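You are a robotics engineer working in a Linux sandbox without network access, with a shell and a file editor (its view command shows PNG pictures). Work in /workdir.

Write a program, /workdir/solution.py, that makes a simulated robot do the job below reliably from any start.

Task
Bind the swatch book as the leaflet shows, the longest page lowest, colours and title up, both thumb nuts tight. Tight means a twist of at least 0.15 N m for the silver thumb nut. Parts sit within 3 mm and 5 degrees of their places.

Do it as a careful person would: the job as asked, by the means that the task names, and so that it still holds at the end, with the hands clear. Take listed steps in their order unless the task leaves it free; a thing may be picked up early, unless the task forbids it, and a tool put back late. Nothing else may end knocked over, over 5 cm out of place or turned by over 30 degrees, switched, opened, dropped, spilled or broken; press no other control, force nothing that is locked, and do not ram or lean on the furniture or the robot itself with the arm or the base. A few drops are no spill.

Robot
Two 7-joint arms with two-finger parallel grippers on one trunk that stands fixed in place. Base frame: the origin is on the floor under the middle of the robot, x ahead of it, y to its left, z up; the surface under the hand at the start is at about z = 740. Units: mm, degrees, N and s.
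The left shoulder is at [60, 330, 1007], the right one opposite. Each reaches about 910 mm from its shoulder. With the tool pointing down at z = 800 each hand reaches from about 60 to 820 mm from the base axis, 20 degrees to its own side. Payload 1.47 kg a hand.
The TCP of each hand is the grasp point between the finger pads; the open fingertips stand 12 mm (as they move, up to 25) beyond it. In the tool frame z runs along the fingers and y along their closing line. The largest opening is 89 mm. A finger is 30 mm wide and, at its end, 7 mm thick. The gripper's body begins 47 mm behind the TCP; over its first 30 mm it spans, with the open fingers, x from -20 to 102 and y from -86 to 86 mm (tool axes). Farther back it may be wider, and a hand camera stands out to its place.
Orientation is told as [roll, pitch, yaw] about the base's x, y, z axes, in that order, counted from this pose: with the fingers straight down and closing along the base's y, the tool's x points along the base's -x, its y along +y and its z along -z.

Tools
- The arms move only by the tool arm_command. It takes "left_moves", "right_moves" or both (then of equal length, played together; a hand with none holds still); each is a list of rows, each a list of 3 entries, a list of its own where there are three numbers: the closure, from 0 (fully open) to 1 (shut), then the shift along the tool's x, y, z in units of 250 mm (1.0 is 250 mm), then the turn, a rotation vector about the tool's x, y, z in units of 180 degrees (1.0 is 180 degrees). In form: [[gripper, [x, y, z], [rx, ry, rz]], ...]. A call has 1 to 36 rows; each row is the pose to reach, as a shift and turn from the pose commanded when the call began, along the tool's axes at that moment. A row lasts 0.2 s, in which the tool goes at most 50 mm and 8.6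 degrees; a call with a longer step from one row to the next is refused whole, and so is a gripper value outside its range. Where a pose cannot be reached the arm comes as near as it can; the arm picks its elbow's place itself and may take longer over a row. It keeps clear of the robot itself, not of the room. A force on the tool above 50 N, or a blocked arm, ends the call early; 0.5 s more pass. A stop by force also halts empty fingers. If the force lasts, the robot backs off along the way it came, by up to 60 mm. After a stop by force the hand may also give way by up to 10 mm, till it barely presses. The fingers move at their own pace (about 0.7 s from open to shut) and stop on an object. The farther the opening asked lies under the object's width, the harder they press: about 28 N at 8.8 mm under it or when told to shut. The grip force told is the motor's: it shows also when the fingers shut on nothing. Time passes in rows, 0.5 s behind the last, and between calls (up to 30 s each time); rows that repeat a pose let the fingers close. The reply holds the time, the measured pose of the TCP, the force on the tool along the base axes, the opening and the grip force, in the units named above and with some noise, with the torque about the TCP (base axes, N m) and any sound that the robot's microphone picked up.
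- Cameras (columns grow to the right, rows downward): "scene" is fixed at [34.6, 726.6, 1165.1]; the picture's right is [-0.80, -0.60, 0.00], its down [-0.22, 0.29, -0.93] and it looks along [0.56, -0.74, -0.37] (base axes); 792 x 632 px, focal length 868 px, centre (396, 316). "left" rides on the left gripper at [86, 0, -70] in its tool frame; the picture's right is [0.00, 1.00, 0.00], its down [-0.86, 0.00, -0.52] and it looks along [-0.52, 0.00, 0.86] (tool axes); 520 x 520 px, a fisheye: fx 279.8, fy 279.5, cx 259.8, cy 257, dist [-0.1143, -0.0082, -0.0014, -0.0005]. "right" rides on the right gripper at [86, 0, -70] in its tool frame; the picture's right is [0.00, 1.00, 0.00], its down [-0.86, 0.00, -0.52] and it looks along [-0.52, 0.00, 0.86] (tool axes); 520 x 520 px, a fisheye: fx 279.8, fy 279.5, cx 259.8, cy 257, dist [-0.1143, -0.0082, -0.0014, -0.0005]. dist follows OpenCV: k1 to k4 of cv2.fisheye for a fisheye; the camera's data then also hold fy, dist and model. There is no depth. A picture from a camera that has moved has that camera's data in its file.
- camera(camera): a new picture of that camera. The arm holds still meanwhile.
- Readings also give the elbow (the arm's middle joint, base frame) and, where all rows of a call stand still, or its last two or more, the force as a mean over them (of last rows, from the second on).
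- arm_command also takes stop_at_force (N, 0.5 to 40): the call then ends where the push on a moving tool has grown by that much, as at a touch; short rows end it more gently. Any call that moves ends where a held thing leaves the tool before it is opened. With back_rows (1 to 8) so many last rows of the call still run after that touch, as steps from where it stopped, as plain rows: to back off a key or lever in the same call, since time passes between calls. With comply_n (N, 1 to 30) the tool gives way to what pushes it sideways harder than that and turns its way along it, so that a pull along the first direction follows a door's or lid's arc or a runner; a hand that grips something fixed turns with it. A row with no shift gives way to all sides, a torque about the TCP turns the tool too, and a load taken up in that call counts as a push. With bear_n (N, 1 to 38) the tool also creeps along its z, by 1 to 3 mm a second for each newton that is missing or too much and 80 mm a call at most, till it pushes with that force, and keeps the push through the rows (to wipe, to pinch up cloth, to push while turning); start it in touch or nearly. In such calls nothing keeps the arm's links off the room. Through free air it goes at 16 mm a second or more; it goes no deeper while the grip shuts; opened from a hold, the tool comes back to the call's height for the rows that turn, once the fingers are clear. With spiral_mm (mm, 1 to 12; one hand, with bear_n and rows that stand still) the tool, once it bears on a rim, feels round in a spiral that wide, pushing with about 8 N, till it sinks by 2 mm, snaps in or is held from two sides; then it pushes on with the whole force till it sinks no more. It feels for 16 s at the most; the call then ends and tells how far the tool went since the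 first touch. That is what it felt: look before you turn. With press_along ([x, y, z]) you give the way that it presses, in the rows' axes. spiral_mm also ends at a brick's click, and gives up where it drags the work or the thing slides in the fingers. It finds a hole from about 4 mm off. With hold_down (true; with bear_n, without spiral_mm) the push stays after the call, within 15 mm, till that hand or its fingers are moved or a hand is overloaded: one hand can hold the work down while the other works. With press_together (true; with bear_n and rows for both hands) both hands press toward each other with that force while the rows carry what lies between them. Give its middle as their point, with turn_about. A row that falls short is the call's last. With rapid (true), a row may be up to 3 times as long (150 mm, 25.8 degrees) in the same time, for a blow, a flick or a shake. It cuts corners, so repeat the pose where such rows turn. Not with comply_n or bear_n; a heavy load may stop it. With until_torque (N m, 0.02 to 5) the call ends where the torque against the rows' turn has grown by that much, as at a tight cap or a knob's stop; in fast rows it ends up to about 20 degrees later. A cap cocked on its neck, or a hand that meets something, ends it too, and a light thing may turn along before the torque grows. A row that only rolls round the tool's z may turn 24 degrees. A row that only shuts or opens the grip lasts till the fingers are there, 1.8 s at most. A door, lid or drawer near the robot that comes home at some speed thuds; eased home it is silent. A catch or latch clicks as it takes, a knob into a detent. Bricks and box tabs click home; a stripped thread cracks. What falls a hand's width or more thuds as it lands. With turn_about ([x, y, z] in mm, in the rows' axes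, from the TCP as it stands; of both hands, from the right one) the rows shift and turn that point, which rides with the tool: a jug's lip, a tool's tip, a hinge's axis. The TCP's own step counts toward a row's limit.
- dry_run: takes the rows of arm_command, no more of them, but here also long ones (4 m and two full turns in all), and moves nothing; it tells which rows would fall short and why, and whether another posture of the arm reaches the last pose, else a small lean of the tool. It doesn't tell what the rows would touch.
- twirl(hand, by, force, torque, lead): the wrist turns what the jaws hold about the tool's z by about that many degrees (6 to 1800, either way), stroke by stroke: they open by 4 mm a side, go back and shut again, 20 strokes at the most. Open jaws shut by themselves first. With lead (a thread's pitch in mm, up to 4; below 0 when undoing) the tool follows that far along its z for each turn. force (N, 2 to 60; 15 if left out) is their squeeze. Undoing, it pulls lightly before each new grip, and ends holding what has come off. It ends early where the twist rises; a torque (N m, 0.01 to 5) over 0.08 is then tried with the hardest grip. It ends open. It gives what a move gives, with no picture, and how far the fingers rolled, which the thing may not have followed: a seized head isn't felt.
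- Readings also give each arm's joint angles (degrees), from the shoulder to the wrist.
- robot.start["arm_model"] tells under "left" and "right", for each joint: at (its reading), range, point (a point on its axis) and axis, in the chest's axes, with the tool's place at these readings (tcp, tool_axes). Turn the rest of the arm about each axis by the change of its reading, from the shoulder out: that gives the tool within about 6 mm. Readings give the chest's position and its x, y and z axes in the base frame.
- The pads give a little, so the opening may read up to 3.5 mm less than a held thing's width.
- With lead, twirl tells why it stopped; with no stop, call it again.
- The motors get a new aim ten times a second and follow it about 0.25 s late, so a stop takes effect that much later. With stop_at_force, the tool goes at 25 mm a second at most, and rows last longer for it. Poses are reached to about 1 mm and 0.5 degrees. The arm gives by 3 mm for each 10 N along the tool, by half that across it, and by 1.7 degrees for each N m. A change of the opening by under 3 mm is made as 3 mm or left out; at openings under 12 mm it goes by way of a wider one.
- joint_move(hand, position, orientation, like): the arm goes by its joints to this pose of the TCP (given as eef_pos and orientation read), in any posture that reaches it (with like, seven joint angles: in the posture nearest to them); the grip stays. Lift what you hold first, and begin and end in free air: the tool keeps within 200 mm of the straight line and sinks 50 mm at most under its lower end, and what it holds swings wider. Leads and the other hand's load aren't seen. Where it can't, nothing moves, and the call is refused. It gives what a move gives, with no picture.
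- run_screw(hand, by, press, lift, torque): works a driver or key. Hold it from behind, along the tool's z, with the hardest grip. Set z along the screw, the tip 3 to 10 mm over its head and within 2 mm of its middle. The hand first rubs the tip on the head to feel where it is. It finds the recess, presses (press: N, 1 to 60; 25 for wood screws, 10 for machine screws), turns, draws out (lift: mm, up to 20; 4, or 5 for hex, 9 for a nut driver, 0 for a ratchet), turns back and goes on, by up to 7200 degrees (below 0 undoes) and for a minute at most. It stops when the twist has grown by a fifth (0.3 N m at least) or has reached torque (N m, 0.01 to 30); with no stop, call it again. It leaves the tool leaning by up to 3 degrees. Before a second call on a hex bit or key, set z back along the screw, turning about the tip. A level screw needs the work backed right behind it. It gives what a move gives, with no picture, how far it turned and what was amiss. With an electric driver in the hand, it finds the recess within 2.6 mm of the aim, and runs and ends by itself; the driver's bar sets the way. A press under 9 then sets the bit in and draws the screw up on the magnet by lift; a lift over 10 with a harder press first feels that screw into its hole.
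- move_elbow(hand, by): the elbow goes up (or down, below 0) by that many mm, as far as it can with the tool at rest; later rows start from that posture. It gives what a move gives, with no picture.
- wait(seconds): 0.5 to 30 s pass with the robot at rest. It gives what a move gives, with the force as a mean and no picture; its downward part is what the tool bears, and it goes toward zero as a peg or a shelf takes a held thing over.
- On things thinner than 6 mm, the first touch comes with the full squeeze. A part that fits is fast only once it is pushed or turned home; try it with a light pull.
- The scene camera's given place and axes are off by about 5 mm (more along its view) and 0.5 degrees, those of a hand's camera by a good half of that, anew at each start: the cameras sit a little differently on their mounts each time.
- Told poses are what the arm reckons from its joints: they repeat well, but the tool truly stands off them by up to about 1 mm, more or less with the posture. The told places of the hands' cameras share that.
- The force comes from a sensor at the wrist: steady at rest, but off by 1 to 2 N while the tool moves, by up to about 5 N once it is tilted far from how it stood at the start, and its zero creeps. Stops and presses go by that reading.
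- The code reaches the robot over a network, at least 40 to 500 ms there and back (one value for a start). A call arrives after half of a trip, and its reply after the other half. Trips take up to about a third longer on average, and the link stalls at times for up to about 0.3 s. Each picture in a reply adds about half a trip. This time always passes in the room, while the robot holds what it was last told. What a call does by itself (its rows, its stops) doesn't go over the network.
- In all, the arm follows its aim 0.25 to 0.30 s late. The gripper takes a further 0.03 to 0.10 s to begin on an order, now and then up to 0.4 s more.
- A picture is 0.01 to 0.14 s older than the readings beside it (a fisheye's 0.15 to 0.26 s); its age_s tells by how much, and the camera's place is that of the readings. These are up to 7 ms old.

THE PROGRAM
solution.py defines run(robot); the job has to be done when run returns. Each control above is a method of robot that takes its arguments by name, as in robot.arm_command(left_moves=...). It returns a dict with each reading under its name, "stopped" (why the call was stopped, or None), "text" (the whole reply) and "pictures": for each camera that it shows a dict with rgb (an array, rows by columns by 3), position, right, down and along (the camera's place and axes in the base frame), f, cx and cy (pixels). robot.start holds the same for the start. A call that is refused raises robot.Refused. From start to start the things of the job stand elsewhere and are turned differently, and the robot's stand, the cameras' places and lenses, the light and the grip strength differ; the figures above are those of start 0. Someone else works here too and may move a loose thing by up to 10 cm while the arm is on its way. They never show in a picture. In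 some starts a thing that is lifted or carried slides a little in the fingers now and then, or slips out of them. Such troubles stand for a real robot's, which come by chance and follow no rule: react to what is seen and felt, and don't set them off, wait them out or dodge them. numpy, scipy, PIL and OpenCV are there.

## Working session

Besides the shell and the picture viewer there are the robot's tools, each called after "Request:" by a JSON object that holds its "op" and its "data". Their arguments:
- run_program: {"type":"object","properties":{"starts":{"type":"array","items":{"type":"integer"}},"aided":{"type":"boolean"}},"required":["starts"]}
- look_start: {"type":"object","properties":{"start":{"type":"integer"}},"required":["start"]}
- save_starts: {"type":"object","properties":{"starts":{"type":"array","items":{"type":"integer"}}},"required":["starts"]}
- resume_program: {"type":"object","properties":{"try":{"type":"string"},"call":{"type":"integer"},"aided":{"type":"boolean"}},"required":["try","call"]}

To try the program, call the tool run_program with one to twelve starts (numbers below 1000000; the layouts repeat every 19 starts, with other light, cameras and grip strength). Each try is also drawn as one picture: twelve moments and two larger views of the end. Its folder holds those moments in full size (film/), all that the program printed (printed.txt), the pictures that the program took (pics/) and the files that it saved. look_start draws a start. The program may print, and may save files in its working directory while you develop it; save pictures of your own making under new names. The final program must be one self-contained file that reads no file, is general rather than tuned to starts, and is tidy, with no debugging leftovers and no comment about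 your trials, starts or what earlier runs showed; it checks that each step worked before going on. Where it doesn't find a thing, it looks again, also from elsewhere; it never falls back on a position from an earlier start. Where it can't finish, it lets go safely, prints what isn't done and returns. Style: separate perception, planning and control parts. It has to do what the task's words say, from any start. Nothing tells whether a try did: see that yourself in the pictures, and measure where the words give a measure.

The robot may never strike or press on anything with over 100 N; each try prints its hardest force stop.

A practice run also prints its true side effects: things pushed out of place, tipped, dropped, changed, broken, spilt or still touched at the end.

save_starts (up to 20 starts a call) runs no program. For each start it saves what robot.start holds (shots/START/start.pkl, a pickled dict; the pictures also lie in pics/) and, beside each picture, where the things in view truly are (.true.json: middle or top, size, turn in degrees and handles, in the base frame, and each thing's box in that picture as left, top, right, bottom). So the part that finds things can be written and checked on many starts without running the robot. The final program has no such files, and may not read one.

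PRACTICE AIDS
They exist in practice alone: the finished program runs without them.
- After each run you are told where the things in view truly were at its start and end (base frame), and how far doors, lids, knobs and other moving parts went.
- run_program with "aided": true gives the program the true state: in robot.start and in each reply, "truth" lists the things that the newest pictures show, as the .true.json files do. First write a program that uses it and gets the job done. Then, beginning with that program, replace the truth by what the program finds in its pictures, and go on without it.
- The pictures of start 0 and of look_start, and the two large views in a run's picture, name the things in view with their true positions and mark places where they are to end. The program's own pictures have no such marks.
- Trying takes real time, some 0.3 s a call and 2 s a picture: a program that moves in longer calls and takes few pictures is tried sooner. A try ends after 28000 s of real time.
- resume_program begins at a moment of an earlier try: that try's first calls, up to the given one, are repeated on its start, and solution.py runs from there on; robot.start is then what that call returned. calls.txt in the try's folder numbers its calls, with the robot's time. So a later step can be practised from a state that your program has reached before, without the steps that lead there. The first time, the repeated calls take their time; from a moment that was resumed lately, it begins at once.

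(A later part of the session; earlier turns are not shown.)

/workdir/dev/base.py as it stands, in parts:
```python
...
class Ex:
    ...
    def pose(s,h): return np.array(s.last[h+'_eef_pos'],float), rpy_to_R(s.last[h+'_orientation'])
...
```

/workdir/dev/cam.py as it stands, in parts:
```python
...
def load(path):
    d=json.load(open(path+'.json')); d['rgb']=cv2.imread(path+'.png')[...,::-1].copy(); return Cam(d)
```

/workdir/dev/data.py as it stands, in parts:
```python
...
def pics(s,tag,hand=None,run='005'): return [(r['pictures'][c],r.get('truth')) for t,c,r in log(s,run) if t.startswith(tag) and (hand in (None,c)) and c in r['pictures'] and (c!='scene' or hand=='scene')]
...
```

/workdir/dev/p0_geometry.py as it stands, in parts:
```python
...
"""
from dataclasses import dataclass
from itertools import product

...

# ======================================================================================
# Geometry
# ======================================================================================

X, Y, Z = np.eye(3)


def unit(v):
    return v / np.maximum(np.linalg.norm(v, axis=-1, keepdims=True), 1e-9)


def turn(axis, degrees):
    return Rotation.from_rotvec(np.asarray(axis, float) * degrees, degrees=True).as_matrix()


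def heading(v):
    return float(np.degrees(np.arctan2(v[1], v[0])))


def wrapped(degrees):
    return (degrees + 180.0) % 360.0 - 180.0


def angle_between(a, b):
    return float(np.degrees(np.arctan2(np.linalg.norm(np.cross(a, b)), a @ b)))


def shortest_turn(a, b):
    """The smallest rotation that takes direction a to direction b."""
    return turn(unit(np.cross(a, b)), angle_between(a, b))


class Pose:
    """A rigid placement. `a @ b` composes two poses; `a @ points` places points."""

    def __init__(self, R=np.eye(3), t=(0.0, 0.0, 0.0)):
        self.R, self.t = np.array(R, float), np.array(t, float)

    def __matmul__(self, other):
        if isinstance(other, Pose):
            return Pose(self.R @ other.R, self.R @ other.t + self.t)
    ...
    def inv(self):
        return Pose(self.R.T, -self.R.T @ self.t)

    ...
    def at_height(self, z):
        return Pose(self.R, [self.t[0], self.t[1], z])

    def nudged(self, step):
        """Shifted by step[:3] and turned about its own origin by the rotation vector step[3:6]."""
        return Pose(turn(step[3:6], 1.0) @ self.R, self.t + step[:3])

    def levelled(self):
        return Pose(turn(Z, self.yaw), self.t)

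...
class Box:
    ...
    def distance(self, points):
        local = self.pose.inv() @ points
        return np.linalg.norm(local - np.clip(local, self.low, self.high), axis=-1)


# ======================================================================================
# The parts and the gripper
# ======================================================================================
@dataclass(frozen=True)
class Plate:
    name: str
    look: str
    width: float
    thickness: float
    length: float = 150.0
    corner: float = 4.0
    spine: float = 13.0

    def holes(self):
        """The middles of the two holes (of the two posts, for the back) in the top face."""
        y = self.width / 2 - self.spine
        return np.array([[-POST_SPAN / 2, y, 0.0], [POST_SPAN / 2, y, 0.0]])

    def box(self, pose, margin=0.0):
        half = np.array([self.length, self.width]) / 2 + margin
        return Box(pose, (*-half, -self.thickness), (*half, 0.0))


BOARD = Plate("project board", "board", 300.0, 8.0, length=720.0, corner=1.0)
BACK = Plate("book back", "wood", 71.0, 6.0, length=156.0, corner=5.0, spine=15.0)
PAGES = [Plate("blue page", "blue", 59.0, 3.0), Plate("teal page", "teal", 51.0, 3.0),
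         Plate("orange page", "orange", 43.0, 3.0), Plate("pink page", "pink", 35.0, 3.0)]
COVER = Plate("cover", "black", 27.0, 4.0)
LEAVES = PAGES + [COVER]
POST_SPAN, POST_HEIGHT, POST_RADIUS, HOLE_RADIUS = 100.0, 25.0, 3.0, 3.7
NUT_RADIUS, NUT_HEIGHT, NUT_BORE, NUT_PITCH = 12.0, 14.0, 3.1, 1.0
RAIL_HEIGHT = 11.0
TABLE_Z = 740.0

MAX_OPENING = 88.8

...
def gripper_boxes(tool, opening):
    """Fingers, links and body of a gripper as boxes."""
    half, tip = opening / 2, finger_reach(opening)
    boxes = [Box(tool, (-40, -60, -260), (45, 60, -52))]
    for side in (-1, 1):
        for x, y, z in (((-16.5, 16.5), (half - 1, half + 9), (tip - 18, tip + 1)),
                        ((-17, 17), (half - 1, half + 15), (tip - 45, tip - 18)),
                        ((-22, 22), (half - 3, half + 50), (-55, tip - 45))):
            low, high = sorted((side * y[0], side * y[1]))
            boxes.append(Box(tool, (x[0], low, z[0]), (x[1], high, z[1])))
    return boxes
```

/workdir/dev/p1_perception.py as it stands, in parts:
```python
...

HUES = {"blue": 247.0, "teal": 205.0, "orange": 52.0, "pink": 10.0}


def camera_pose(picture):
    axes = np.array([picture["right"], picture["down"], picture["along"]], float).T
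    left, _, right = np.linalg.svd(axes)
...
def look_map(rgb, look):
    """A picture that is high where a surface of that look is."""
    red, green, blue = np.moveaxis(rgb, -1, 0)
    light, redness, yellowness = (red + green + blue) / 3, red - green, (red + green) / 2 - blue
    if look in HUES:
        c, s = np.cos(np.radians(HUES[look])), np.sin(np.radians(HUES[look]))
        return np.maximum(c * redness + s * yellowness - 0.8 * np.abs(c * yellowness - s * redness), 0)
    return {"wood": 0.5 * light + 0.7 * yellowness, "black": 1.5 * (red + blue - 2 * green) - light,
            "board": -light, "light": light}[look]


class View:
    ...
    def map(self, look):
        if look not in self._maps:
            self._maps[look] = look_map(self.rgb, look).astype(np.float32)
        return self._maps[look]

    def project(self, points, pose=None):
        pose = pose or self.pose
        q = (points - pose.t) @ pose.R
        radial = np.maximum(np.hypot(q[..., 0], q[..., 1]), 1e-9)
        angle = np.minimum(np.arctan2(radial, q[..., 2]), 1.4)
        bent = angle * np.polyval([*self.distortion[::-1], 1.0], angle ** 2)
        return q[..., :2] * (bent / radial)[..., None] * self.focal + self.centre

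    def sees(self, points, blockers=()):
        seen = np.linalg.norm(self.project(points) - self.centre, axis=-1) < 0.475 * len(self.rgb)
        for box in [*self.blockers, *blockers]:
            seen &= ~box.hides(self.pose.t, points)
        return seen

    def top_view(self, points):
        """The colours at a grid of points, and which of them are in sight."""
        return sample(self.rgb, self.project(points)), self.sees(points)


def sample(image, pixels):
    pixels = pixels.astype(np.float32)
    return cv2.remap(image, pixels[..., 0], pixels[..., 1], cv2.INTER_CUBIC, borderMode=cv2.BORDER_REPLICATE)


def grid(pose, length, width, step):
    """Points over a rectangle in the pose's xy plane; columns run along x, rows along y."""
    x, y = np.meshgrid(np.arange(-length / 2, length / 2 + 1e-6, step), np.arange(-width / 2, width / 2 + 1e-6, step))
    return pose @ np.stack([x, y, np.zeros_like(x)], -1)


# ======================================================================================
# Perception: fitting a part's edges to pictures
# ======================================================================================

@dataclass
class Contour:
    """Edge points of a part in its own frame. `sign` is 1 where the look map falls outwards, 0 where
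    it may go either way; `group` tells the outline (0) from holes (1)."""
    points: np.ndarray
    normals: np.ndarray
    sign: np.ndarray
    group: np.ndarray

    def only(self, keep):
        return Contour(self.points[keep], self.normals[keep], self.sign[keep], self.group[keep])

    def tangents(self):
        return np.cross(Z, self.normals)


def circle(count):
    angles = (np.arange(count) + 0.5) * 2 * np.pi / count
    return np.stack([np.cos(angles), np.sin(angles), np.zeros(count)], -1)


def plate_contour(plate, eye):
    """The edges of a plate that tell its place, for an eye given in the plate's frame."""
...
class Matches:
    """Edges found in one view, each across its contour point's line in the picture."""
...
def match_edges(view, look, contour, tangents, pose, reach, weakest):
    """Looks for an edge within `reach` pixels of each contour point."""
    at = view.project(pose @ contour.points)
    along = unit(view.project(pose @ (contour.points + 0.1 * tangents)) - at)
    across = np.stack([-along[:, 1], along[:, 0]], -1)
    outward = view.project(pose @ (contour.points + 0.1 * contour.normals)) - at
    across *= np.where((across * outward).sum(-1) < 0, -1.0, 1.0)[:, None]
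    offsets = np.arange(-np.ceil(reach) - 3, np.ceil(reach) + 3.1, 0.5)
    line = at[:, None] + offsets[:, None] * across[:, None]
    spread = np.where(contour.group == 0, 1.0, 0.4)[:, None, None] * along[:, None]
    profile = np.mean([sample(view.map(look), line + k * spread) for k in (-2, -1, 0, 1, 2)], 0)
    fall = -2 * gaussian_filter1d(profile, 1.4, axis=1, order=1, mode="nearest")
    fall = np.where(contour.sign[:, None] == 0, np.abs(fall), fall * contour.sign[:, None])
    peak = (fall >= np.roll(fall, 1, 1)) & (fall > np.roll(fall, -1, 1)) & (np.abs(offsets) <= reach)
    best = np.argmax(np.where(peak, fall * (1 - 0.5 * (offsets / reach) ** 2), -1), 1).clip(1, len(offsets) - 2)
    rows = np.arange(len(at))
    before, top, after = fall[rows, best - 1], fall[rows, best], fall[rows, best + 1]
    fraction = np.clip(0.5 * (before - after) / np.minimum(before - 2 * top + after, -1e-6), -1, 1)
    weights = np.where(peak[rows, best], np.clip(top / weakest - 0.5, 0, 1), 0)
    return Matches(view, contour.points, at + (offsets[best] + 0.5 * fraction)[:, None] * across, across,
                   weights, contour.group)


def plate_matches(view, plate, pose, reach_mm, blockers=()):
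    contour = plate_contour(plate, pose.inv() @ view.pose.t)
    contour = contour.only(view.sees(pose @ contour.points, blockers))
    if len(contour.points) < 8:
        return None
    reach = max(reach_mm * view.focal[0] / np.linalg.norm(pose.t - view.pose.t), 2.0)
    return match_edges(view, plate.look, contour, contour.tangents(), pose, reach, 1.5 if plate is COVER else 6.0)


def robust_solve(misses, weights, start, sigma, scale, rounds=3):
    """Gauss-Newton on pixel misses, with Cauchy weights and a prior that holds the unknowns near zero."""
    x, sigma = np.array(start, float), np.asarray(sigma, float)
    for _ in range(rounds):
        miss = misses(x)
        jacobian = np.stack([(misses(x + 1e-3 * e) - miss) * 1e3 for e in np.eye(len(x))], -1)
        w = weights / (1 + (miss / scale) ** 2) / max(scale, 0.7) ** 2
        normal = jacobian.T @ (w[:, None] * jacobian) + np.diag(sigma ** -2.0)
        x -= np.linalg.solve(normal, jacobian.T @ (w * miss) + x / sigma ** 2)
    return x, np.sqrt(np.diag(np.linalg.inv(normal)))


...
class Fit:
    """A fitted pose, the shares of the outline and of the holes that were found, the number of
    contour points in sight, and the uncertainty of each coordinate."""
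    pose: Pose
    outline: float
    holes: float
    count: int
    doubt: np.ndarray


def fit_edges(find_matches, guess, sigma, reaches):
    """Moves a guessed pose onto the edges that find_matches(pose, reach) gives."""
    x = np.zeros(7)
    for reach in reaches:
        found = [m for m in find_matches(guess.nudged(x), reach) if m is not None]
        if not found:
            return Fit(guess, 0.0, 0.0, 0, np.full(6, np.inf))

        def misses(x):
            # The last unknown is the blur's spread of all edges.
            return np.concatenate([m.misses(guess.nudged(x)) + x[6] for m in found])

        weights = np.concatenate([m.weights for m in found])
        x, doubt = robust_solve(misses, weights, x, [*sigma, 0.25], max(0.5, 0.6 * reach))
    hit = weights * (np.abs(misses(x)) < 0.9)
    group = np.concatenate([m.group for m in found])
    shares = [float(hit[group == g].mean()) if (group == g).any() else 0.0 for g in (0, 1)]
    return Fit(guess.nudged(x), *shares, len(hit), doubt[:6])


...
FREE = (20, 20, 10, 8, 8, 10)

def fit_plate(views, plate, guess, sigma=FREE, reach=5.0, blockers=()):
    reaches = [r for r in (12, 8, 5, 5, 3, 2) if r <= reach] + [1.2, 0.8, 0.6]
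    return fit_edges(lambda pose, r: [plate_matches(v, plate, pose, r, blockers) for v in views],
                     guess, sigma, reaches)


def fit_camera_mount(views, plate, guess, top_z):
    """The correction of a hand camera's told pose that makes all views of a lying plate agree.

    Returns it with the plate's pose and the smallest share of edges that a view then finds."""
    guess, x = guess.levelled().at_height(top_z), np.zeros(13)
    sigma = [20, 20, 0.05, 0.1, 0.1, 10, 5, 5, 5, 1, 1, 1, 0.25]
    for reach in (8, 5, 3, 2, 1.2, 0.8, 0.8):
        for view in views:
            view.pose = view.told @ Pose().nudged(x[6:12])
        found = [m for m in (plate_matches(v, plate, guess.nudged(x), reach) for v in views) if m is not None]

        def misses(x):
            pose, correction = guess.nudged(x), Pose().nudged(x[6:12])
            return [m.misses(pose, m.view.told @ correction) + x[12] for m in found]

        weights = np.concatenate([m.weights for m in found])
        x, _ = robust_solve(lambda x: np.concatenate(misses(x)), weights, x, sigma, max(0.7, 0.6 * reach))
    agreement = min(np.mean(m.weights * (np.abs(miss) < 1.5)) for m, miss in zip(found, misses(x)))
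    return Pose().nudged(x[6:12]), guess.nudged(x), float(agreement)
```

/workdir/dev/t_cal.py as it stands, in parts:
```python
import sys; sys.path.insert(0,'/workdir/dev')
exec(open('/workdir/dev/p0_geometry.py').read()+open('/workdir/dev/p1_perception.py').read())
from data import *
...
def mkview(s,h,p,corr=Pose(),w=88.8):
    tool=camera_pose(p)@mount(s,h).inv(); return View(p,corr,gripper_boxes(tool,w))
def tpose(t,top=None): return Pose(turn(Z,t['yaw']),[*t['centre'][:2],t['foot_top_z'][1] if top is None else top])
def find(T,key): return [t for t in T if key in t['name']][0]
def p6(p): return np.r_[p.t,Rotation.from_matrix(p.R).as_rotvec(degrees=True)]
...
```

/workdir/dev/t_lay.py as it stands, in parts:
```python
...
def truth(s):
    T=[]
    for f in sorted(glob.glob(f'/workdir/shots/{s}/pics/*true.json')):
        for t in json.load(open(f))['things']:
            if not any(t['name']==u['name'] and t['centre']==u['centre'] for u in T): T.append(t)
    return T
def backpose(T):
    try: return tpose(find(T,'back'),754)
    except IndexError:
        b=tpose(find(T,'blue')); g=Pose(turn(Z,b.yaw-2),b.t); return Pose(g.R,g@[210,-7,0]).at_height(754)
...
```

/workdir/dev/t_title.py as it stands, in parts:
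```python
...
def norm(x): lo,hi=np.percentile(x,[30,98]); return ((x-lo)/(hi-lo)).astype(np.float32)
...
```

View /workdir/v/a.png

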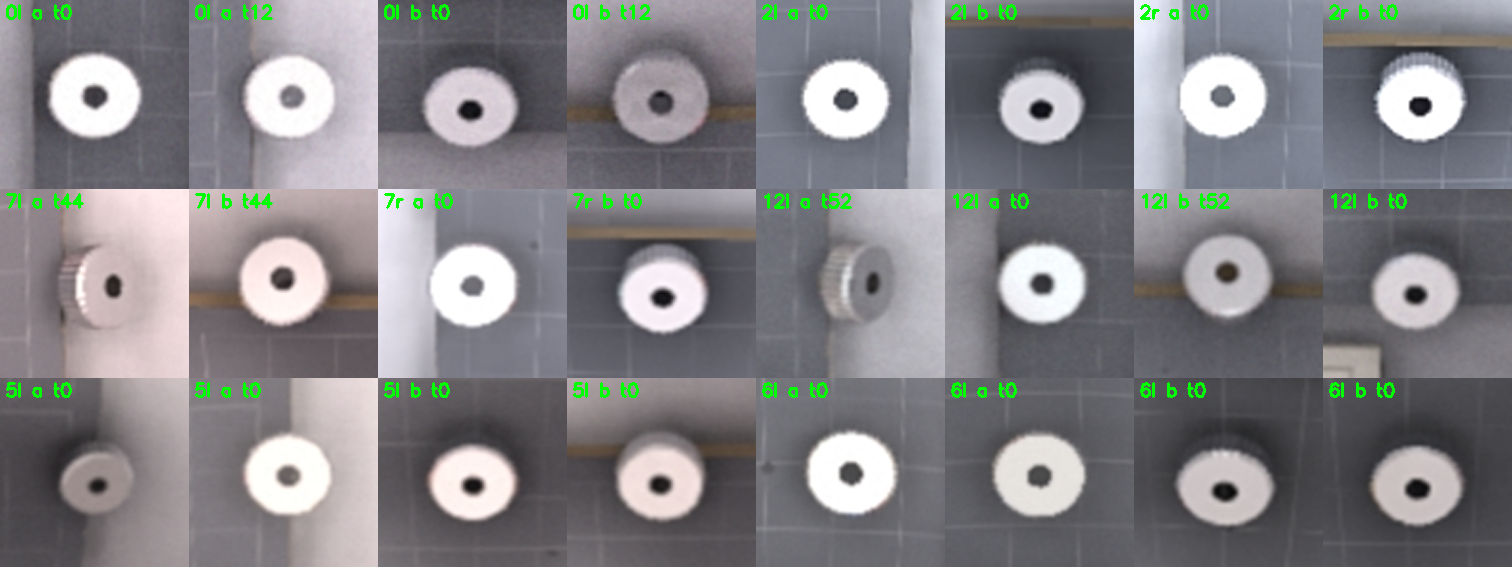

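```bash
cd /workdir; python - <<'E'
s=open('dev/p1_perception.py').read()
title=open('dev/title.txt').read()

s=s.replace('''HUES = {"blue": 247.0, "teal": 205.0, "orange": 52.0, "pink": 10.0}
''','''HUES = {"blue": 247.0, "teal": 205.0, "orange": 52.0, "pink": 10.0}

# The title in the middle of the cover, 1 mm to a character, with the spine at the top.
TITLE = np.float32([[".:+#".index(ink) for ink in line] for line in reversed([
'''+title+'''])])
''')

s=s.replace('''    def top_view(self, points):
        """The colours at a grid of points, and which of them are in sight."""
        return sample(self.rgb, self.project(points)), self.sees(points)
''','''    def values(self, look, points):
        return sample(self.map(look), self.project(points))

    def pixels_per_mm(self, point):
        return self.focal[0] / np.linalg.norm(point - self.pose.t)
''')

s=s.replace('''    return pose @ np.stack([x, y, np.zeros_like(x)], -1)
''','''    return pose @ np.stack([x, y, np.zeros_like(x)], -1)


def pattern_scores(view, pattern, step, pose, reach):
    """How well a pattern of light in the pose's plane fits when shifted by up to `reach` (x, y) mm."""
    size = (np.array(pattern.shape[::-1]) - 1 + 2 * np.ceil(np.asarray(reach) / step)) * step
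    return cv2.matchTemplate(view.values("light", grid(pose, *size, step)), pattern, cv2.TM_CCOEFF_NORMED)


def best_shift(scores, step):
    """The highest score, and its shift from the middle of the scores in mm."""
    row, column = np.unravel_index(np.argmax(scores[1:-1, 1:-1]), np.array(scores.shape) - 2)
    near = scores[row:row + 3, column:column + 3]
    cell = np.array([column + parabola_top(*near[1]), row + parabola_top(*near[:, 1])]) + 1
    return float(near[1, 1]), np.append(cell - (np.array(scores.shape[::-1]) - 1) / 2, 0.0) * step


def parabola_top(before, top, after):
    return np.clip(0.5 * (before - after) / np.minimum(before - 2 * top + after, -1e-6), -1, 1)
''')

s=s.replace('''    before, top, after = fall[rows, best - 1], fall[rows, best], fall[rows, best + 1]
    fraction = np.clip(0.5 * (before - after) / np.minimum(before - 2 * top + after, -1e-6), -1, 1)
    weights = np.where(peak[rows, best], np.clip(top / weakest - 0.5, 0, 1), 0)
''','''    fraction = parabola_top(fall[rows, best - 1], fall[rows, best], fall[rows, best + 1])
    weights = np.where(peak[rows, best], np.clip(fall[rows, best] / weakest - 0.5, 0, 1), 0)
''')

a=s.index('def plate_matches'); b=s.index('def robust_solve')
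s=s[:a]+'''def match_title(view, pose, reach):
    """Finds each third of the cover's title, and tells it as strong edges to all four sides."""
    found = []
    ways = np.tile([[1.0, 0.0], [-1.0, 0.0], [0.0, 1.0], [0.0, -1.0]], (6, 1))
    for k, third in enumerate(np.hsplit(cv2.resize(TITLE, None, fx=2, fy=2), 3)):
        middle = np.array([(k - 1) * TITLE.shape[1] / 3, 0.0, 0.0])
        if view.sees(pose @ middle):
            score, shift = best_shift(pattern_scores(view, third, 0.5, pose @ Pose(t=middle), [reach + 1] * 2), 0.5)
            same = np.ones((len(ways), 1))
            found.append(Matches(view, same * middle, same * view.project(pose @ (middle + shift)), ways,
                                 same[:, 0] * np.clip(5 * score - 2.5, 0, 1), same[:, 0] * 2))
    return found


def match_plate(view, plate, pose, reach, blockers=()):
    contour = plate_contour(plate, pose.inv() @ view.pose.t)
    contour = contour.only(view.sees(pose @ contour.points, blockers))
    if len(contour.points) < 8:
        return []
    edges = match_edges(view, plate.look, contour, contour.tangents(), pose,
                        max(reach * view.pixels_per_mm(pose.t), 2.0), 2.0 if plate is COVER else 6.0)
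    return [edges] + (match_title(view, pose, reach) if plate is COVER else [])


def match_nut(view, pose, reach, blockers=()):
    """The rim and the bore of the face of a nut that is turned towards the view."""
    if angle_between(pose.R[:, 2], view.pose.t - pose.t) > 70:
        return []
    rim, bore = circle(40), circle(20)
    group = np.repeat([0, 1], [len(rim), len(bore)])
    contour = Contour(np.vstack([NUT_FACE_RADIUS * rim, NUT_BORE * bore]), np.vstack([rim, -bore]), 1.0 * group, group)
    contour = contour.only(view.sees(pose @ contour.points, blockers))
    if len(contour.points) < 8:
        return []
    return [match_edges(view, "light", contour, contour.tangents(), pose,
                        max(reach * view.pixels_per_mm(pose.t), 2.0), 4.0)]


'''+s[b:]

s=s.replace('''    """A fitted pose, the shares of the outline and of the holes that were found, the number of
    contour points in sight, and the uncertainty of each coordinate."""
    pose: Pose
    outline: float
    holes: float
''','''    """A fitted pose, the shares of the outline and of the marks (holes or title) that were found, the
    number of contour points in sight, and the uncertainty of each coordinate."""
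    pose: Pose
    outline: float
    marks: float
''')
s=s.replace('''def fit_edges(find_matches, guess, sigma, reaches):
    """Moves a guessed pose onto the edges that find_matches(pose, reach) gives."""
    x = np.zeros(7)
    for reach in reaches:
        found = [m for m in find_matches(guess.nudged(x), reach) if m is not None]
''','''def fit_edges(views, match, guess, sigma, first_reach):
    """Moves a guessed pose onto the edges that match(view, pose, reach) finds, with an ever shorter reach."""
    x = np.zeros(7)
    for reach in [r for r in (12, 8, 5, 5, 3, 2) if r <= first_reach] + [1.2, 0.8, 0.6]:
        found = [m for view in views for m in match(view, guess.nudged(x), reach)]
''')
s=s.replace("for g in (0, 1)]\n    return Fit","for g in (0, group.max())]\n    return Fit")
a=s.index('def fit_plate'); b=s.index('def fit_camera_mount')
s=s[:a]+'''def fit_plate(views, plate, guess, sigma=FREE, reach=5.0, blockers=()):
    return fit_edges(views, lambda view, pose, r: match_plate(view, plate, pose, r, blockers), guess, sigma, reach)


def fit_nut(views, guess, sigma, reach=2.0):
    return fit_edges(views, match_nut, guess, sigma, reach)


'''+s[b:]
s=s.replace("found = [m for m in (plate_matches(v, plate, guess.nudged(x), reach) for v in views) if m is not None]","found = [m for view in views for m in match_plate(view, plate, guess.nudged(x), reach)]")
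s+='''

# ======================================================================================
# Perception: searching for parts
# ======================================================================================

def merged_values(views, look, points):
    """The look at each point, from the nearest view that sees it; neutral where none does."""
    values, nearest = np.full(points.shape[:2], np.nan, np.float32), np.full(points.shape[:2], np.inf)
    for view in views:
        distance = np.where(view.sees(points), np.linalg.norm(points - view.pose.t, axis=-1), np.inf)
        values = np.where(distance < nearest, view.values(look, points), values)
        nearest = np.minimum(nearest, distance)
    seen = np.isfinite(nearest)
    return np.where(seen, values, np.median(values[seen]) if seen.any() else 0.0).astype(np.float32), seen


def peaks(scores, apart, count):
    """Rows and columns of the highest scores that lie some cells apart."""
    tops = np.argwhere(scores >= cv2.dilate(scores, np.ones((2 * apart + 1,) * 2, np.uint8)))
    return [tuple(top) for top in tops[np.argsort(-scores[tuple(tops.T)])[:count]]]


def plate_pattern(plate, yaw, step):
    """Weights that respond to a plate's look inside its outline and against it just outside."""
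    span = 2 * step * np.ceil((np.hypot(plate.length, plate.width) / 2 + 4 * step) / step)
    local = np.abs(grid(Pose(turn(Z, -yaw)), span, span, step))
    beyond = np.maximum(local[..., 0] - plate.length / 2, local[..., 1] - plate.width / 2) / step
    inside, outside = (beyond < 0) & (beyond > -5), (beyond > 0) & (beyond < 3)
    pattern = inside / inside.sum() - outside / outside.sum()
    if plate is COVER:
        title = (local[..., 0] < TITLE.shape[1] / 2) & (local[..., 1] < 5)
        body = inside & ~title
        pattern = body / body.sum() - 0.4 * outside / outside.sum() - 0.6 * title / title.sum()
    return pattern.astype(np.float32)


def plate_candidates(views, plate, area, size, count=3):
    """Level poses, within a rectangle of that size in the area's plane, where the plate may lie."""
    step, yaws = (4.0, np.arange(-30, 31, 1.5)) if plate is BOARD else (2.5, np.arange(0, 180, 4))
    points = grid(area, *size, step)
    values, _ = merged_values(views, plate.look, points)
    scores = np.stack([cv2.filter2D(values, -1, plate_pattern(plate, yaw, step), borderType=cv2.BORDER_REPLICATE)
                       for yaw in yaws])
    return [Pose(area.R @ turn(Z, yaws[scores[:, row, column].argmax()]), points[row, column])
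            for row, column in peaks(scores.max(0), 8, count)]


def post_contrast(views, pose):
    """How much the back's posts stand out from what lies beside them, if it has this pose."""
    contrasts = []
    for view, foot in product(views, BACK.holes()):
        line = pose @ (foot + np.linspace(0.15, 0.9, 8)[:, None] * POST_HEIGHT * Z)
        aside = 2 * POST_RADIUS * unit(np.cross(view.pose.t - line[0], Z))
        left, middle, right = sample(view.rgb, view.project(np.stack([line - aside, line, line + aside])))
        if view.sees(line).all():
            contrasts.append(np.minimum(*(np.linalg.norm(middle - side, axis=-1) for side in (left, right))).mean())
    return float(np.mean(contrasts)) if contrasts else 0.0


def best_plate_fit(views, plate, guesses, sigma, reach):
    """The best fit from any of the guesses, either way round; None if that isn't the plate."""
    def merit(fit):
        marks = post_contrast(views, fit.pose) / 200 if plate is BACK else fit.marks / (1 if plate is COVER else 3)
        return fit.outline + marks

    fits = [fit_plate(views, plate, guess @ Pose(turn(Z, half_turn)), sigma, reach)
            for guess, half_turn in product(guesses, (0, 180))]
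    fits = [fit for fit in fits if fit.count > 40 and (fit.marks if plate is COVER else fit.outline) > 0.6]
    return max(fits, key=merit, default=None)


def nut_pattern(radius):
    """A nut's face at 1 mm to a cell: light, with a dark bore, on a darker ground."""
    distance = np.linalg.norm(grid(Pose(), 2 * radius, 2 * radius, 1.0), axis=-1)
    return (np.clip(distance - NUT_BORE + 0.5, 0, 1) - 0.5 * np.clip(distance - NUT_RADIUS + 0.5, 0, 1)).astype(np.float32)


def nut_candidates(views, area, size, count):
    """Points of the area's plane where a nut may be, likeliest first."""
    points = grid(area, *size, 1.0)
    scores = np.zeros(points.shape[:2], np.float32)
    for view in views:
        seen = cv2.resize(view.sees(points[::4, ::4]).astype(np.uint8), scores.shape[::-1])
        whole, bore = (pattern_scores(view, nut_pattern(radius), 1.0, area, np.array(size) / 2) for radius in (16, 8))
        scores = np.maximum(scores, (whole + 0.5 * bore) * cv2.erode(seen, np.ones((25, 25), np.uint8)))
    return [(float(scores[cell]), points[cell]) for cell in peaks(scores, 20, count)]


def best_nut_fit(views, near, reach):
    """The nut near a point, upright or tilted; None if there is none."""
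    pattern, guesses = nut_pattern(14), []
    leans = [(0, 0)] + list(product((20, 40, 55, 70, 88), range(0, 360, 30)))
    for (tilt, way), ground in product(leans, (TABLE_Z, TABLE_Z + 4, BOARD_Z)):
        R = turn(Z, way) @ turn(Y, tilt)
        height = ground + NUT_HEIGHT * R[2, 2] + NUT_RADIUS * np.sin(np.radians(tilt))
        for ahead in np.arange(-reach, reach + 1, 6.0) if tilt else (0.0,):
            plane = Pose(R, near + ahead * turn(Z, way)[:, 0]).at_height(height)
            facing = [v for v in views if angle_between(R[:, 2], v.pose.t - plane.t) < 65 and v.sees(plane.t)]
            if facing:
                scores = sum(pattern_scores(v, pattern, 1.0, plane, (4 if tilt else reach, reach)) for v in facing)
                score, shift = best_shift(scores / (len(facing) + 0.3), 1.0)
                guesses.append((score, plane @ Pose(t=shift)))
    guesses.sort(key=lambda guess: -guess[0])
    fits = [fit_nut(views, guess, (5, 5, 5, 20, 20, 20)) for _, guess in guesses[:4]]
    return max((fit for fit in fits if fit.marks > 0.7 and fit.outline > 0.55),
               key=lambda fit: (fit.outline + fit.marks) * fit.count ** 0.25, default=None)
'''
open('dev/p1_perception.py','w').write(s)
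g=open('dev/p0_geometry.py').read()
g=g.replace("NUT_RADIUS, NUT_HEIGHT, NUT_BORE, NUT_PITCH = 12.0, 14.0, 3.1, 1.0","NUT_RADIUS, NUT_FACE_RADIUS, NUT_HEIGHT, NUT_BORE, NUT_PITCH = 12.0, 11.7, 14.0, 3.1, 1.0")
g=g.replace("TABLE_Z = 740.0\n","TABLE_Z = 740.0\nBOARD_Z = TABLE_Z + BOARD.thickness\n")
open('dev/p0_geometry.py','w').write(g)
E
cat > dev/t_search.py <<'E'
exec(open('/workdir/dev/t_lay.py').read().split("if __name__=='__main__':")[0])
C=pickle.load(open('/workdir/dev/corr.pkl','rb'))
for s in STARTS:
    T=truth(s); t0=time.time()
    views=[mkview(s,h,pics(s,'survey',h)[0][0]) for h in ('left','right')]
    T=pics(s,'survey','left')[0][1]+pics(s,'survey','right')[0][1]+T
    cand=plate_candidates(views,BOARD,Pose(turn(Z,-90),[560,0,748]),(1300,760),2)
    fits=[max((fit_plate([v],BOARD,c,(30,30,4,.5,.5,5),12) for v in views),key=lambda f:f.outline*f.count) for c in cand]
    b=fit_plate(views,BOARD,cand[0],(30,30,4,.5,.5,5),12)
    print(s,'board',(p6(cand[0])-p6(tpose(find(T,'board'),748)))[[0,1,5]],[round(f.outline,2) for f in fits],(p6(b.pose)-p6(tpose(find(T,'board'),748)))[[0,1,2,5]],round(b.outline,2),round(time.time()-t0,1))
    line=''
    for key,pl in zip(('blue','teal','orange','pink','cover','back'),LEAVES+[BACK]):
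        g=tpose(find(T,key)) if pl is not BACK else backpose(T)
        cs=plate_candidates(views,pl,b.pose.levelled().at_height(g.t[2]),(820,380))
        fs=[]
        for c in cs:
            v=min((v for v in views if v.sees(c.t)),key=lambda v:np.linalg.norm(v.pose.t-c.t),default=views[0])
            fs.append(best_plate_fit([v],pl,[c],(20,20,5,2,2,10),8))
        line+=f' {key}:'+','.join('-' if f is None else f"{np.linalg.norm(f.pose.t-g.t):.0f}/{wrapped(f.pose.yaw-g.yaw):.0f}/{f.outline:.2f}/{f.marks:.2f}" for f in fs)
    print('   ',line,round(time.time()-t0,1))
    N=[np.array(t['centre']) for t in T if 'nut' in t['name']]
    print('    nuts',[(round(sc,2),int(min(np.linalg.norm((p-n)[:2]) for n in N))) for sc,p in nut_candidates(views,b.pose.levelled().at_height(762),(820,400),6)],round(time.time()-t0,1))
E
python dev/t_search.py
```

```text
0 board [-5. -5.  1.] [0.98, 0.97] [-6.62 -5.25  4.64 -0.37] 0.71 1.0
     blue:7/-1/1.00/1.00,-,- teal:9/-1/1.00/0.91,-,- orange:14/-1/0.94/0.64,-,400/-2/0.76/0.26 pink:6/-0/1.00/1.00,-,- cover:-,-,- back:9/-0/0.99/0.99,202/-178/0.74/0.74,- 4.8
    nuts [(1.26, 9), (1.03, 5), (0.83, 393), (0.75, 59), (0.69, 60), (0.68, 367)] 5.1
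2 board [-7.   3.   0.5] [1.0, 0.82] [-1.51  2.65 -6.77 -0.23] 0.62 0.8
     blue:4/0/0.99/1.00,-,423/-6/0.62/0.44 teal:5/-1/1.00/0.91,-,- orange:6/1/0.70/0.73,-,- pink:5/-0/0.99/1.00,-,- cover:-,-,- back:5/-0/1.00/1.00,196/-177/0.88/0.88,200/177/0.74/0.74 4.4
    nuts [(1.39, 4), (1.36, 5), (0.87, 213), (0.81, 223), (0.74, 59), (0.73, 408)] 4.7
7 board [ 0.  -1.  -0.5] [0.99, 0.73] [-0.83 -1.35 -3.18 -0.31] 0.95 0.6
     blue:3/-0/1.00/0.94,-,- teal:1/-0/1.00/0.91,-,- orange:1/-0/1.00/1.00,399/-3/0.83/0.14,- pink:3/-0/1.00/1.00,-,- cover:-,-,- back:2/-0/1.00/1.00,-,- 3.6
    nuts [(1.21, 2), (0.9, 241), (0.87, 239), (0.84, 175), (0.72, 351), (0.71, 360)] 3.9
12 board [-4.  -6.  -0.5] [0.98, 0.97] [ 0.17 -4.1  -3.54 -0.28] 0.86 0.6
     blue:5/-0/1.00/0.97,-,- teal:5/-0/1.00/0.94,-,- orange:12/-1/0.73/0.83,398/-1/0.75/0.14,- pink:5/-0/1.00/1.00,-,- cover:-,-,- back:4/-0/0.97/0.97,199/179/0.75/0.75,- 3.6
    nuts [(0.82, 60), (0.8, 277), (0.76, 310), (0.75, 19), (0.7, 70), (0.67, 421)] 3.8
5 board [1.  1.  0.5] [0.97, 0.97] [-0.82 -0.16 -4.91  0.01] 0.72 0.6
     blue:5/0/1.00/0.94,-,- teal:4/0/1.00/0.88,-,- orange:7/0/0.81/0.88,400/-2/0.96/0.15,- pink:5/0/1.00/1.00,-,- cover:-,-,- back:4/0/0.97/0.97,198/-178/0.70/0.70,- 3.5
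    nuts [(1.33, 1), (1.24, 0), (0.87, 243), (0.87, 340), (0.86, 417), (0.77, 541)] 3.7
6 board [-3.   1.   0.5] [1.0, 1.0] [ 0.26  2.27  2.37 -0.19] 0.7 0.6
     blue:5/1/1.00/1.00,-,- teal:5/-0/1.00/0.91,-,- orange:4/-0/0.99/0.99,402/-3/0.70/0.18,- pink:3/1/1.00/1.00,-,- cover:-,-,- back:207/-178/0.80/0.80,5/0/0.99/0.99,- 3.5
    nuts [(1.35, 1), (0.78, 306), (0.75, 312), (0.73, 161), (0.73, 263), (0.72, 215)] 3.7
15 board [-1.  -2.  -0.5] [1.0, 0.43] [-0.74 -1.72 -2.34  0.  ] 0.96 0.6
     blue:3/-0/1.00/1.00,-,- teal:2/0/1.00/1.00,-,- orange:3/1/1.00/0.97,-,- pink:3/0/1.00/1.00,-,- cover:-,-,2/-0/0.97/1.00 back:4/-0/1.00/1.00,-,- 3.5
    nuts [(1.38, 4), (1.37, 2), (0.9, 165), (0.86, 314), (0.81, 100), (0.8, 364)] 3.7
16 board [-3. -4.  0.] [0.98, 0.92] [ 0.9  -6.4  -4.26  0.41] 0.8 0.6
     blue:5/1/1.00/1.00,-,- teal:3/0/1.00/0.84,-,- orange:24/179/0.85/0.16,-,401/-2/0.82/0.14 pink:7/0/1.00/1.00,-,- cover:-,-,- back:4/0/0.98/0.98,201/-177/0.85/0.85,33/0/0.62/0.62 4.1
    nuts [(1.32, 6), (1.29, 5), (0.83, 153), (0.78, 223), (0.75, 137), (0.71, 393)] 4.4
17 board [-3.  -4.   0.5] [1.0, 0.97] [-0.64 -5.37 -1.5  -0.31] 0.77 0.6
     blue:3/-0/1.00/1.00,-,430/174/0.64/0.00 teal:6/-1/1.00/1.00,-,- orange:10/-1/0.88/0.49,-,- pink:4/-0/0.99/1.00,-,- cover:-,-,- back:2/-0/1.00/1.00,202/-178/0.80/0.80,199/176/0.62/0.62 4.1
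    nuts [(1.39, 2), (0.86, 305), (0.86, 236), (0.77, 180), (0.7, 336), (0.7, 233)] 4.4
```

```bash
cd /workdir; cat > dev/t_col.py <<'E'
exec(open('/workdir/dev/t_lay.py').read().split("if __name__=='__main__':")[0])
C=pickle.load(open('/workdir/dev/corr.pkl','rb'))
np.set_printoptions(precision=0)
for s in STARTS:
    T=truth(s); line=f'{s:2d}'
    for tag in ('survey','low orange'):
        p,T2=pics(s,tag,'right')[0]; v=mkview(s,'right',p,Pose(*C[s,'right']))
        for pose,pl in ((tpose(find(T,'orange')),PAGES[2]),(backpose(T),BACK))[:2 if tag=='survey' else 1]:
            g=grid(pose,130,pl.width-16,2); c=sample(v.rgb,v.project(g))[v.sees(g)]
            if len(c)<10: continue
            o=np.argsort(c[:,0]-c[:,2]); line+=f' | {pl.look} {c[o[len(o)//12]]} {c[o[len(o)*5//6]]}'
    print(line)
st=pickle.load(open('/workdir/shots/0/start.pkl','rb'))
print([k for k in st]); m=st['arm_model']['left']; print(m.keys() if isinstance(m,dict) else m)
print(m)
np.set_printoptions(precision=1)
for s in range(19):
    st=pickle.load(open(f'/workdir/shots/{s}/start.pkl','rb')); print(s,st['chest position'],np.array(st['left_joint angles']).round(),np.array(st['right_joint angles']).round(),st['left_eef_pos'],st['right_eef_pos'])
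E
python dev/t_col.py
```

```text
 0 | orange [255. 250. 192.] [254. 201. 135.] | wood [255. 255. 237.] [255. 255. 227.] | orange [255. 233. 168.] [254. 148.  87.]
 2 | orange [256. 257. 201.] [255. 205. 140.] | wood [155. 161. 177.] [157. 160. 171.] | orange [158.  88.  66.] [255. 165.  95.]
 7 | orange [254. 210. 152.] [255. 152.  89.] | wood [255. 254. 226.] [254. 250. 212.] | orange [255. 210. 154.] [255. 157.  93.]
12 | orange [223. 212. 172.] [224. 169. 126.] | wood [214. 217. 198.] [213. 206. 178.] | orange [219. 181. 138.] [200. 118.  63.]
 5 | orange [254. 225. 171.] [252. 182. 122.] | wood [250. 246. 218.] [250. 240. 206.] | orange [186. 126.  81.] [253. 157.  96.]
 6 | orange [255. 225. 158.] [253. 167. 100.] | wood [255. 254. 213.] [254. 246. 202.] | orange [255. 210. 146.] [255. 158.  92.]
15 | orange [254. 224. 169.] [249. 147.  88.] | wood [253. 254. 246.] [252. 251. 233.] | orange [253. 216. 162.] [227. 123.  71.]
16 | orange [255. 249. 179.] [255. 201. 120.] | wood [254. 255. 238.] [252. 251. 225.] | orange [255. 205. 138.] [254. 149.  81.]
17 | orange [255. 255. 206.] [252. 201. 144.] | wood [255. 255. 253.] [255. 255. 243.] | orange [254. 219. 167.] [237. 145.  82.]
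['stopped', 'text', 'time', 'left_eef_pos', 'left_orientation', 'left_force', 'left_torque', 'left_width', 'left_gripper_force', 'left_joint angles', 'left_elbow', 'right_eef_pos', 'right_orientation', 'right_force', 'right_torque', 'right_width', 'right_gripper_force', 'right_joint angles', 'right_elbow', 'chest position', 'chest axes', 'pictures', 'arm_model']
dict_keys(['at', 'range', 'point', 'axis', 'slides', 'tcp', 'tool_axes'])
{'at': [72.68, -24.54, -43.57, 125.42, -17.36, 73.63, -143.24], 'range': [[-175.0, 175.0], [-116.0, 118.0], [-175.0, 175.0], [-3.0, 181.0], [-175.0, 175.0], [-95.0, 178.0], [-175.0, 175.0]], 'point': [[60.0, 330.0, 0.0], [60.0, 330.0, 0.0], [23.8, 446.2, 266.5], [68.6, 423.9, 282.3], [362.1, 232.8, 256.7], [362.1, 232.8, 256.7], [422.9, 187.3, 159.7]], 'axis': [[0.0, 0.0, -1.0], [0.9547, 0.2977, 0.0], [0.1236, -0.3964, -0.9097], [0.505, 0.8143, -0.2862], [-0.7677, 0.5753, 0.2821], [0.5997, 0.8002, 0.0], [0.0001, -0.0001, 1.0]], 'slides': [False, False, False, False, False, False, False], 'tcp': [422.9, 187.3, 9.9], 'tool_axes': [[-1.0, 0.0015, 0.0001], [0.0015, 1.0, 0.0001], [-0.0001, 0.0001, -1.0]]}
0 [0.0, -0.0, 1007.0] [  73.  -24.  -44.  125.  -17.   74. -143.] [  35.   -7.   -6.  118.   -1.   69. -151.] [422.9, 187.2, 1016.8] [447.0, -120.1, 1007.8]
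1 [0.1, 0.0, 1007.0] [  83.  -44.  -61.  128.  -39.   80. -141.] [ -9.   8. -29.  96.   4.  77. 141.] [444.9, 295.6, 985.4] [478.1, -632.0, 1043.2]
2 [0.1, -0.1, 1006.8] [  70.  -34.  -39.  120.  -21.   88. -143.] [  58.  -25.  -21.  120.   -9.   83. -140.] [398.6, 236.1, 1086.6] [365.8, -139.0, 1082.7]
3 [0.1, 0.0, 1007.1] [  50.  -17.  -12.  115.   -4.   82. -141.] [  82.  -40.  -67.  116.  -36.   84. -154.] [378.6, 99.6, 1083.5] [486.1, -362.5, 1021.3]
4 [0.1, -0.0, 1007.1] [  69.  -35.  -41.  128.  -22.   81. -142.] [  35.   -7.   -6.  118.   -1.   69. -151.] [400.7, 231.9, 1039.1] [447.1, -119.2, 1007.8]
5 [0.1, -0.0, 1007.0] [  64.  -36.  -35.  121.  -20.   89. -146.] [  45.  -15.   -7.  114.   -2.   81. -141.] [388.9, 250.4, 1092.8] [381.7, -86.1, 1079.6]
6 [0.1, -0.1, 1007.0] [  44.   -8.  -15.  119.   -2.   69. -150.] [  81.  -48.  -50.  125.  -35.   91. -138.] [445.7, 124.5, 1006.2] [409.0, -284.8, 1046.7]
7 [0.0, 0.0, 1006.9] [  46.  -22.  -11.  120.   -4.   82. -143.] [  86.  -40.  -50.  124.  -30.   85. -134.] [367.8, 133.7, 1079.0] [409.4, -214.8, 1044.1]
8 [0.0, -0.1, 1006.9] [  31.  -21.  -10.  128.   -4.   72. -158.] [  42.  -12.   -3.  114.   -1.   78. -141.] [413.0, 208.2, 1022.6] [384.7, -70.4, 1061.8]
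9 [0.0, 0.0, 1006.8] [  75.  -32.  -45.  126.  -22.   79. -141.] [  28.   -4.    2.  116.    0.   68. -150.] [412.2, 210.4, 1033.3] [451.4, -102.3, 1000.3]
10 [0.0, -0.0, 1007.0] [  47.  -11.  -20.  122.   -4.   68. -151.] [  93.  -36.  -52.  114.  -28.   91. -133.] [439.6, 143.9, 1003.4] [419.9, -194.7, 1090.1]
11 [0.0, -0.0, 1007.0] [-66. -18.  27. 115.   8.  81. 139.] [  71.  -33.  -52.  122.  -26.   81. -151.] [394.2, 551.3, 1074.0] [444.5, -295.4, 1041.2]
12 [0.0, -0.2, 1006.9] [  34.  -36.  -18.  127.  -10.   88. -160.] [  39.   -7.    3.  104.    0.   82. -138.] [363.4, 286.4, 1088.7] [390.4, -33.1, 1089.3]
13 [-0.1, -0.1, 1007.0] [  51.  -20.  -14.  118.   -5.   82. -141.] [  89.  -39.  -60.  122.  -34.   82. -139.] [373.3, 118.1, 1080.8] [452.2, -250.7, 1017.4]
14 [0.2, -0.1, 1006.9] [  37.   -6.   -7.  115.   -1.   70. -150.] [  85.  -43.  -59.  124.  -36.   84. -140.] [449.3, 108.9, 1016.6] [445.5, -279.5, 1016.2]
15 [0.1, 0.0, 1007.1] [  48.  -11.  -19.  114.   -4.   77. -150.] [ 102.  -26.  -74.  118.  -26.   72. -142.] [441.7, 138.7, 1053.6] [487.2, -196.6, 989.6]
16 [-0.1, -0.0, 1007.0] [  71.  -30.  -40.  120.  -19.   84. -143.] [  66.  -19.  -37.  120.  -12.   75. -146.] [411.9, 210.9, 1072.7] [430.4, -169.6, 1037.3]
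17 [-0.0, -0.2, 1007.0] [  72.  -27.  -42.  122.  -18.   79. -143.] [  90.  -39.  -50.  116.  -29.   92. -133.] [419.3, 196.4, 1047.9] [413.3, -209.6, 1087.5]
18 [0.1, 0.2, 1007.1] [  50.  -14.  -24.  124.   -6.   69. -151.] [  90.  -36.  -73.  112.  -35.   82. -154.] [433.7, 161.9, 1005.1] [510.6, -345.7, 1021.5]
```

```bash
cd /workdir; python - <<'E'
import re
g=open('dev/p0_geometry.py').read()
g=g.replace("from dataclasses import dataclass\n","from dataclasses import dataclass, field\n")
g=g.replace("X, Y, Z = np.eye(3)\n","X, Y, Z = np.eye(3)\nDOWN = np.diag([-1.0, 1.0, -1.0])  # the tool's axes with the fingers straight down, at no yaw\n")
g=g.replace('''    def levelled(self):''','''    def turned(self, R, about):
        return Pose(R @ self.R, about + R @ (self.t - about))

    def levelled(self):''')
g=g.replace('''        return np.linalg.norm(local - np.clip(local, self.low, self.high), axis=-1)
''','''        return np.linalg.norm(local - np.clip(local, self.low, self.high), axis=-1)

    def points(self):
        return self.pose @ list(product(*np.linspace(self.low, self.high, 4).T))
''')
g=g.replace("class Plate:","class Part:").replace("Plate(","Part(")
g=g.replace('''LEAVES = PAGES + [COVER]
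''','''LEAVES = PAGES + [COVER]
NUT = Part("thumb nut", "light", 24.0, 14.0, length=24.0)
''')
g=g.replace("NUT_RADIUS, NUT_FACE_RADIUS, NUT_HEIGHT, NUT_BORE, NUT_PITCH = 12.0, 11.7, 14.0, 3.1, 1.0","NUT_FACE_RADIUS, NUT_BORE, NUT_PITCH = 11.7, 3.1, 1.0")
g=g.replace("RAIL_HEIGHT = 11.0\n","POST_TIP = 3.0  # the unthreaded end of a post, which a nut slips over\nRAIL_HEIGHT, RAIL_SPAN = 11.0, 90.0\n")
g=g.replace('''    """Fingers, links and body of a gripper as boxes."""''','''    """Body, camera, fingers and links of a gripper as boxes."""''')
g=g.replace("boxes = [Box(tool, (-40, -60, -260), (45, 60, -52))]","boxes = [Box(tool, (-40, -60, -260), (45, 60, -52)), Box(tool, (60, -22, -100), (110, 22, -85))]")
open('dev/p0_geometry.py','w').write(g)

s=open('dev/p1_perception.py').read()
s=s.replace("NUT_RADIUS","NUT.width / 2").replace("NUT_HEIGHT","NUT.thickness")
s=s.replace('"orange": 52.0','"orange": 60.0').replace("- 0.8 * np.abs(c * yellowness","- 0.7 * np.abs(c * yellowness")
a=s.index('def plate_candidates'); b=s.index('def post_contrast')
s=s[:a]+'''def plate_candidates(views, plate, area, size, count=3):
    """Level poses, within a rectangle of that size in the area's plane, where the plate may lie."""
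    step, yaws = (4.0, np.arange(-30, 31, 1.5)) if plate is BOARD else (2.5, np.arange(0, 180, 4))
    points = grid(area, *size, step)
    values = merged_values(views, "light" if plate is COVER else plate.look, points)
    if plate is COVER:
        values = -np.minimum(values / np.median(values), 1.0)
    scores = np.stack([cv2.filter2D(values, -1, plate_pattern(plate, yaw, step), borderType=cv2.BORDER_REPLICATE)
                       for yaw in yaws])
    return [Pose(area.R @ turn(Z, yaws[scores[:, row, column].argmax()]), points[row, column])
            for row, column in peaks(scores.max(0), 8, count)]


def has_colour(views, plate, pose):
    """Whether a page's face shows its own hue, or the face of another plate none of the pages' hues."""
    points = grid(pose, plate.length - 10, plate.width - 10, 3.0)
    hues = np.hstack([[view.values(look, points)[view.sees(points)] for look in HUES] for view in views])
    if not hues.size:
        return False
    if plate in PAGES:
        return np.mean((hues.argmax(0) == list(HUES).index(plate.look)) & (hues.max(0) > 20)) > 0.7
    return np.mean(hues.max(0) > 50) < 0.15


'''+s[b:]
s=s.replace(".astype(np.float32), seen\n",".astype(np.float32)\n")
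s=s.replace("(fit.marks if plate is COVER else fit.outline) > 0.6]","(fit.marks if plate is COVER else fit.outline) > 0.6\n            and has_colour(views, plate, fit.pose)]")
open('dev/p1_perception.py','w').write(s)
E
python dev/t_search.py | grep -v "board\|nuts"
```

```text
     blue:7/-1/1.00/1.00,-,- teal:9/-1/1.00/0.91,-,- orange:13/-1/0.96/0.81,-,208/-2/0.61/0.01 pink:6/-0/1.00/1.00,-,- cover:8/-0/0.72/0.83,-,- back:9/-0/0.99/0.99,-,- 4.4
     blue:4/-0/0.99/1.00,-,- teal:5/-1/1.00/0.91,-,- orange:4/1/0.83/0.72,-,- pink:5/-0/0.99/1.00,-,- cover:5/-1/0.73/1.00,-,- back:5/-0/1.00/1.00,-,- 3.2
     blue:3/-0/1.00/0.94,-,- teal:1/-0/1.00/0.91,-,- orange:1/-0/1.00/1.00,-,- pink:3/-0/1.00/1.00,-,- cover:2/-1/1.00/1.00,-,- back:2/-0/1.00/1.00,-,- 3.1
     blue:5/-0/1.00/0.97,-,- teal:5/-0/1.00/0.97,-,- orange:10/-1/0.79/1.00,-,- pink:5/-0/1.00/1.00,-,- cover:-,50/-3/0.56/0.67,9/0/0.70/0.73 back:4/-0/0.97/0.97,-,- 2.9
     blue:5/0/1.00/0.97,-,- teal:4/0/1.00/0.88,-,- orange:5/-1/0.95/0.97,-,209/-1/0.61/0.00 pink:5/0/1.00/1.00,-,- cover:4/-1/0.67/1.00,-,- back:-,-,- 3.0
     blue:5/1/1.00/1.00,-,- teal:5/-0/1.00/0.91,-,- orange:4/-1/1.00/1.00,-,- pink:3/1/1.00/1.00,-,- cover:6/-1/0.59/0.96,-,- back:-,5/0/0.99/0.99,- 3.1
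     blue:3/-0/1.00/1.00,-,- teal:2/0/1.00/1.00,-,- orange:3/0/1.00/1.00,-,- pink:3/0/1.00/1.00,-,- cover:2/-0/0.97/1.00,-,- back:4/-0/1.00/1.00,-,- 3.7
     blue:5/1/1.00/1.00,-,- teal:3/0/1.00/0.84,-,- orange:11/1/0.99/0.90,211/-1/0.61/0.12,- pink:7/0/1.00/1.00,-,- cover:8/0/0.65/0.92,-,- back:-,-,- 3.4
     blue:3/-0/1.00/1.00,-,- teal:6/-1/1.00/1.00,-,- orange:10/-1/0.89/0.59,-,- pink:4/-0/0.99/1.00,-,- cover:7/-2/0.69/0.83,-,- back:2/-0/1.00/1.00,-,- 3.2
```

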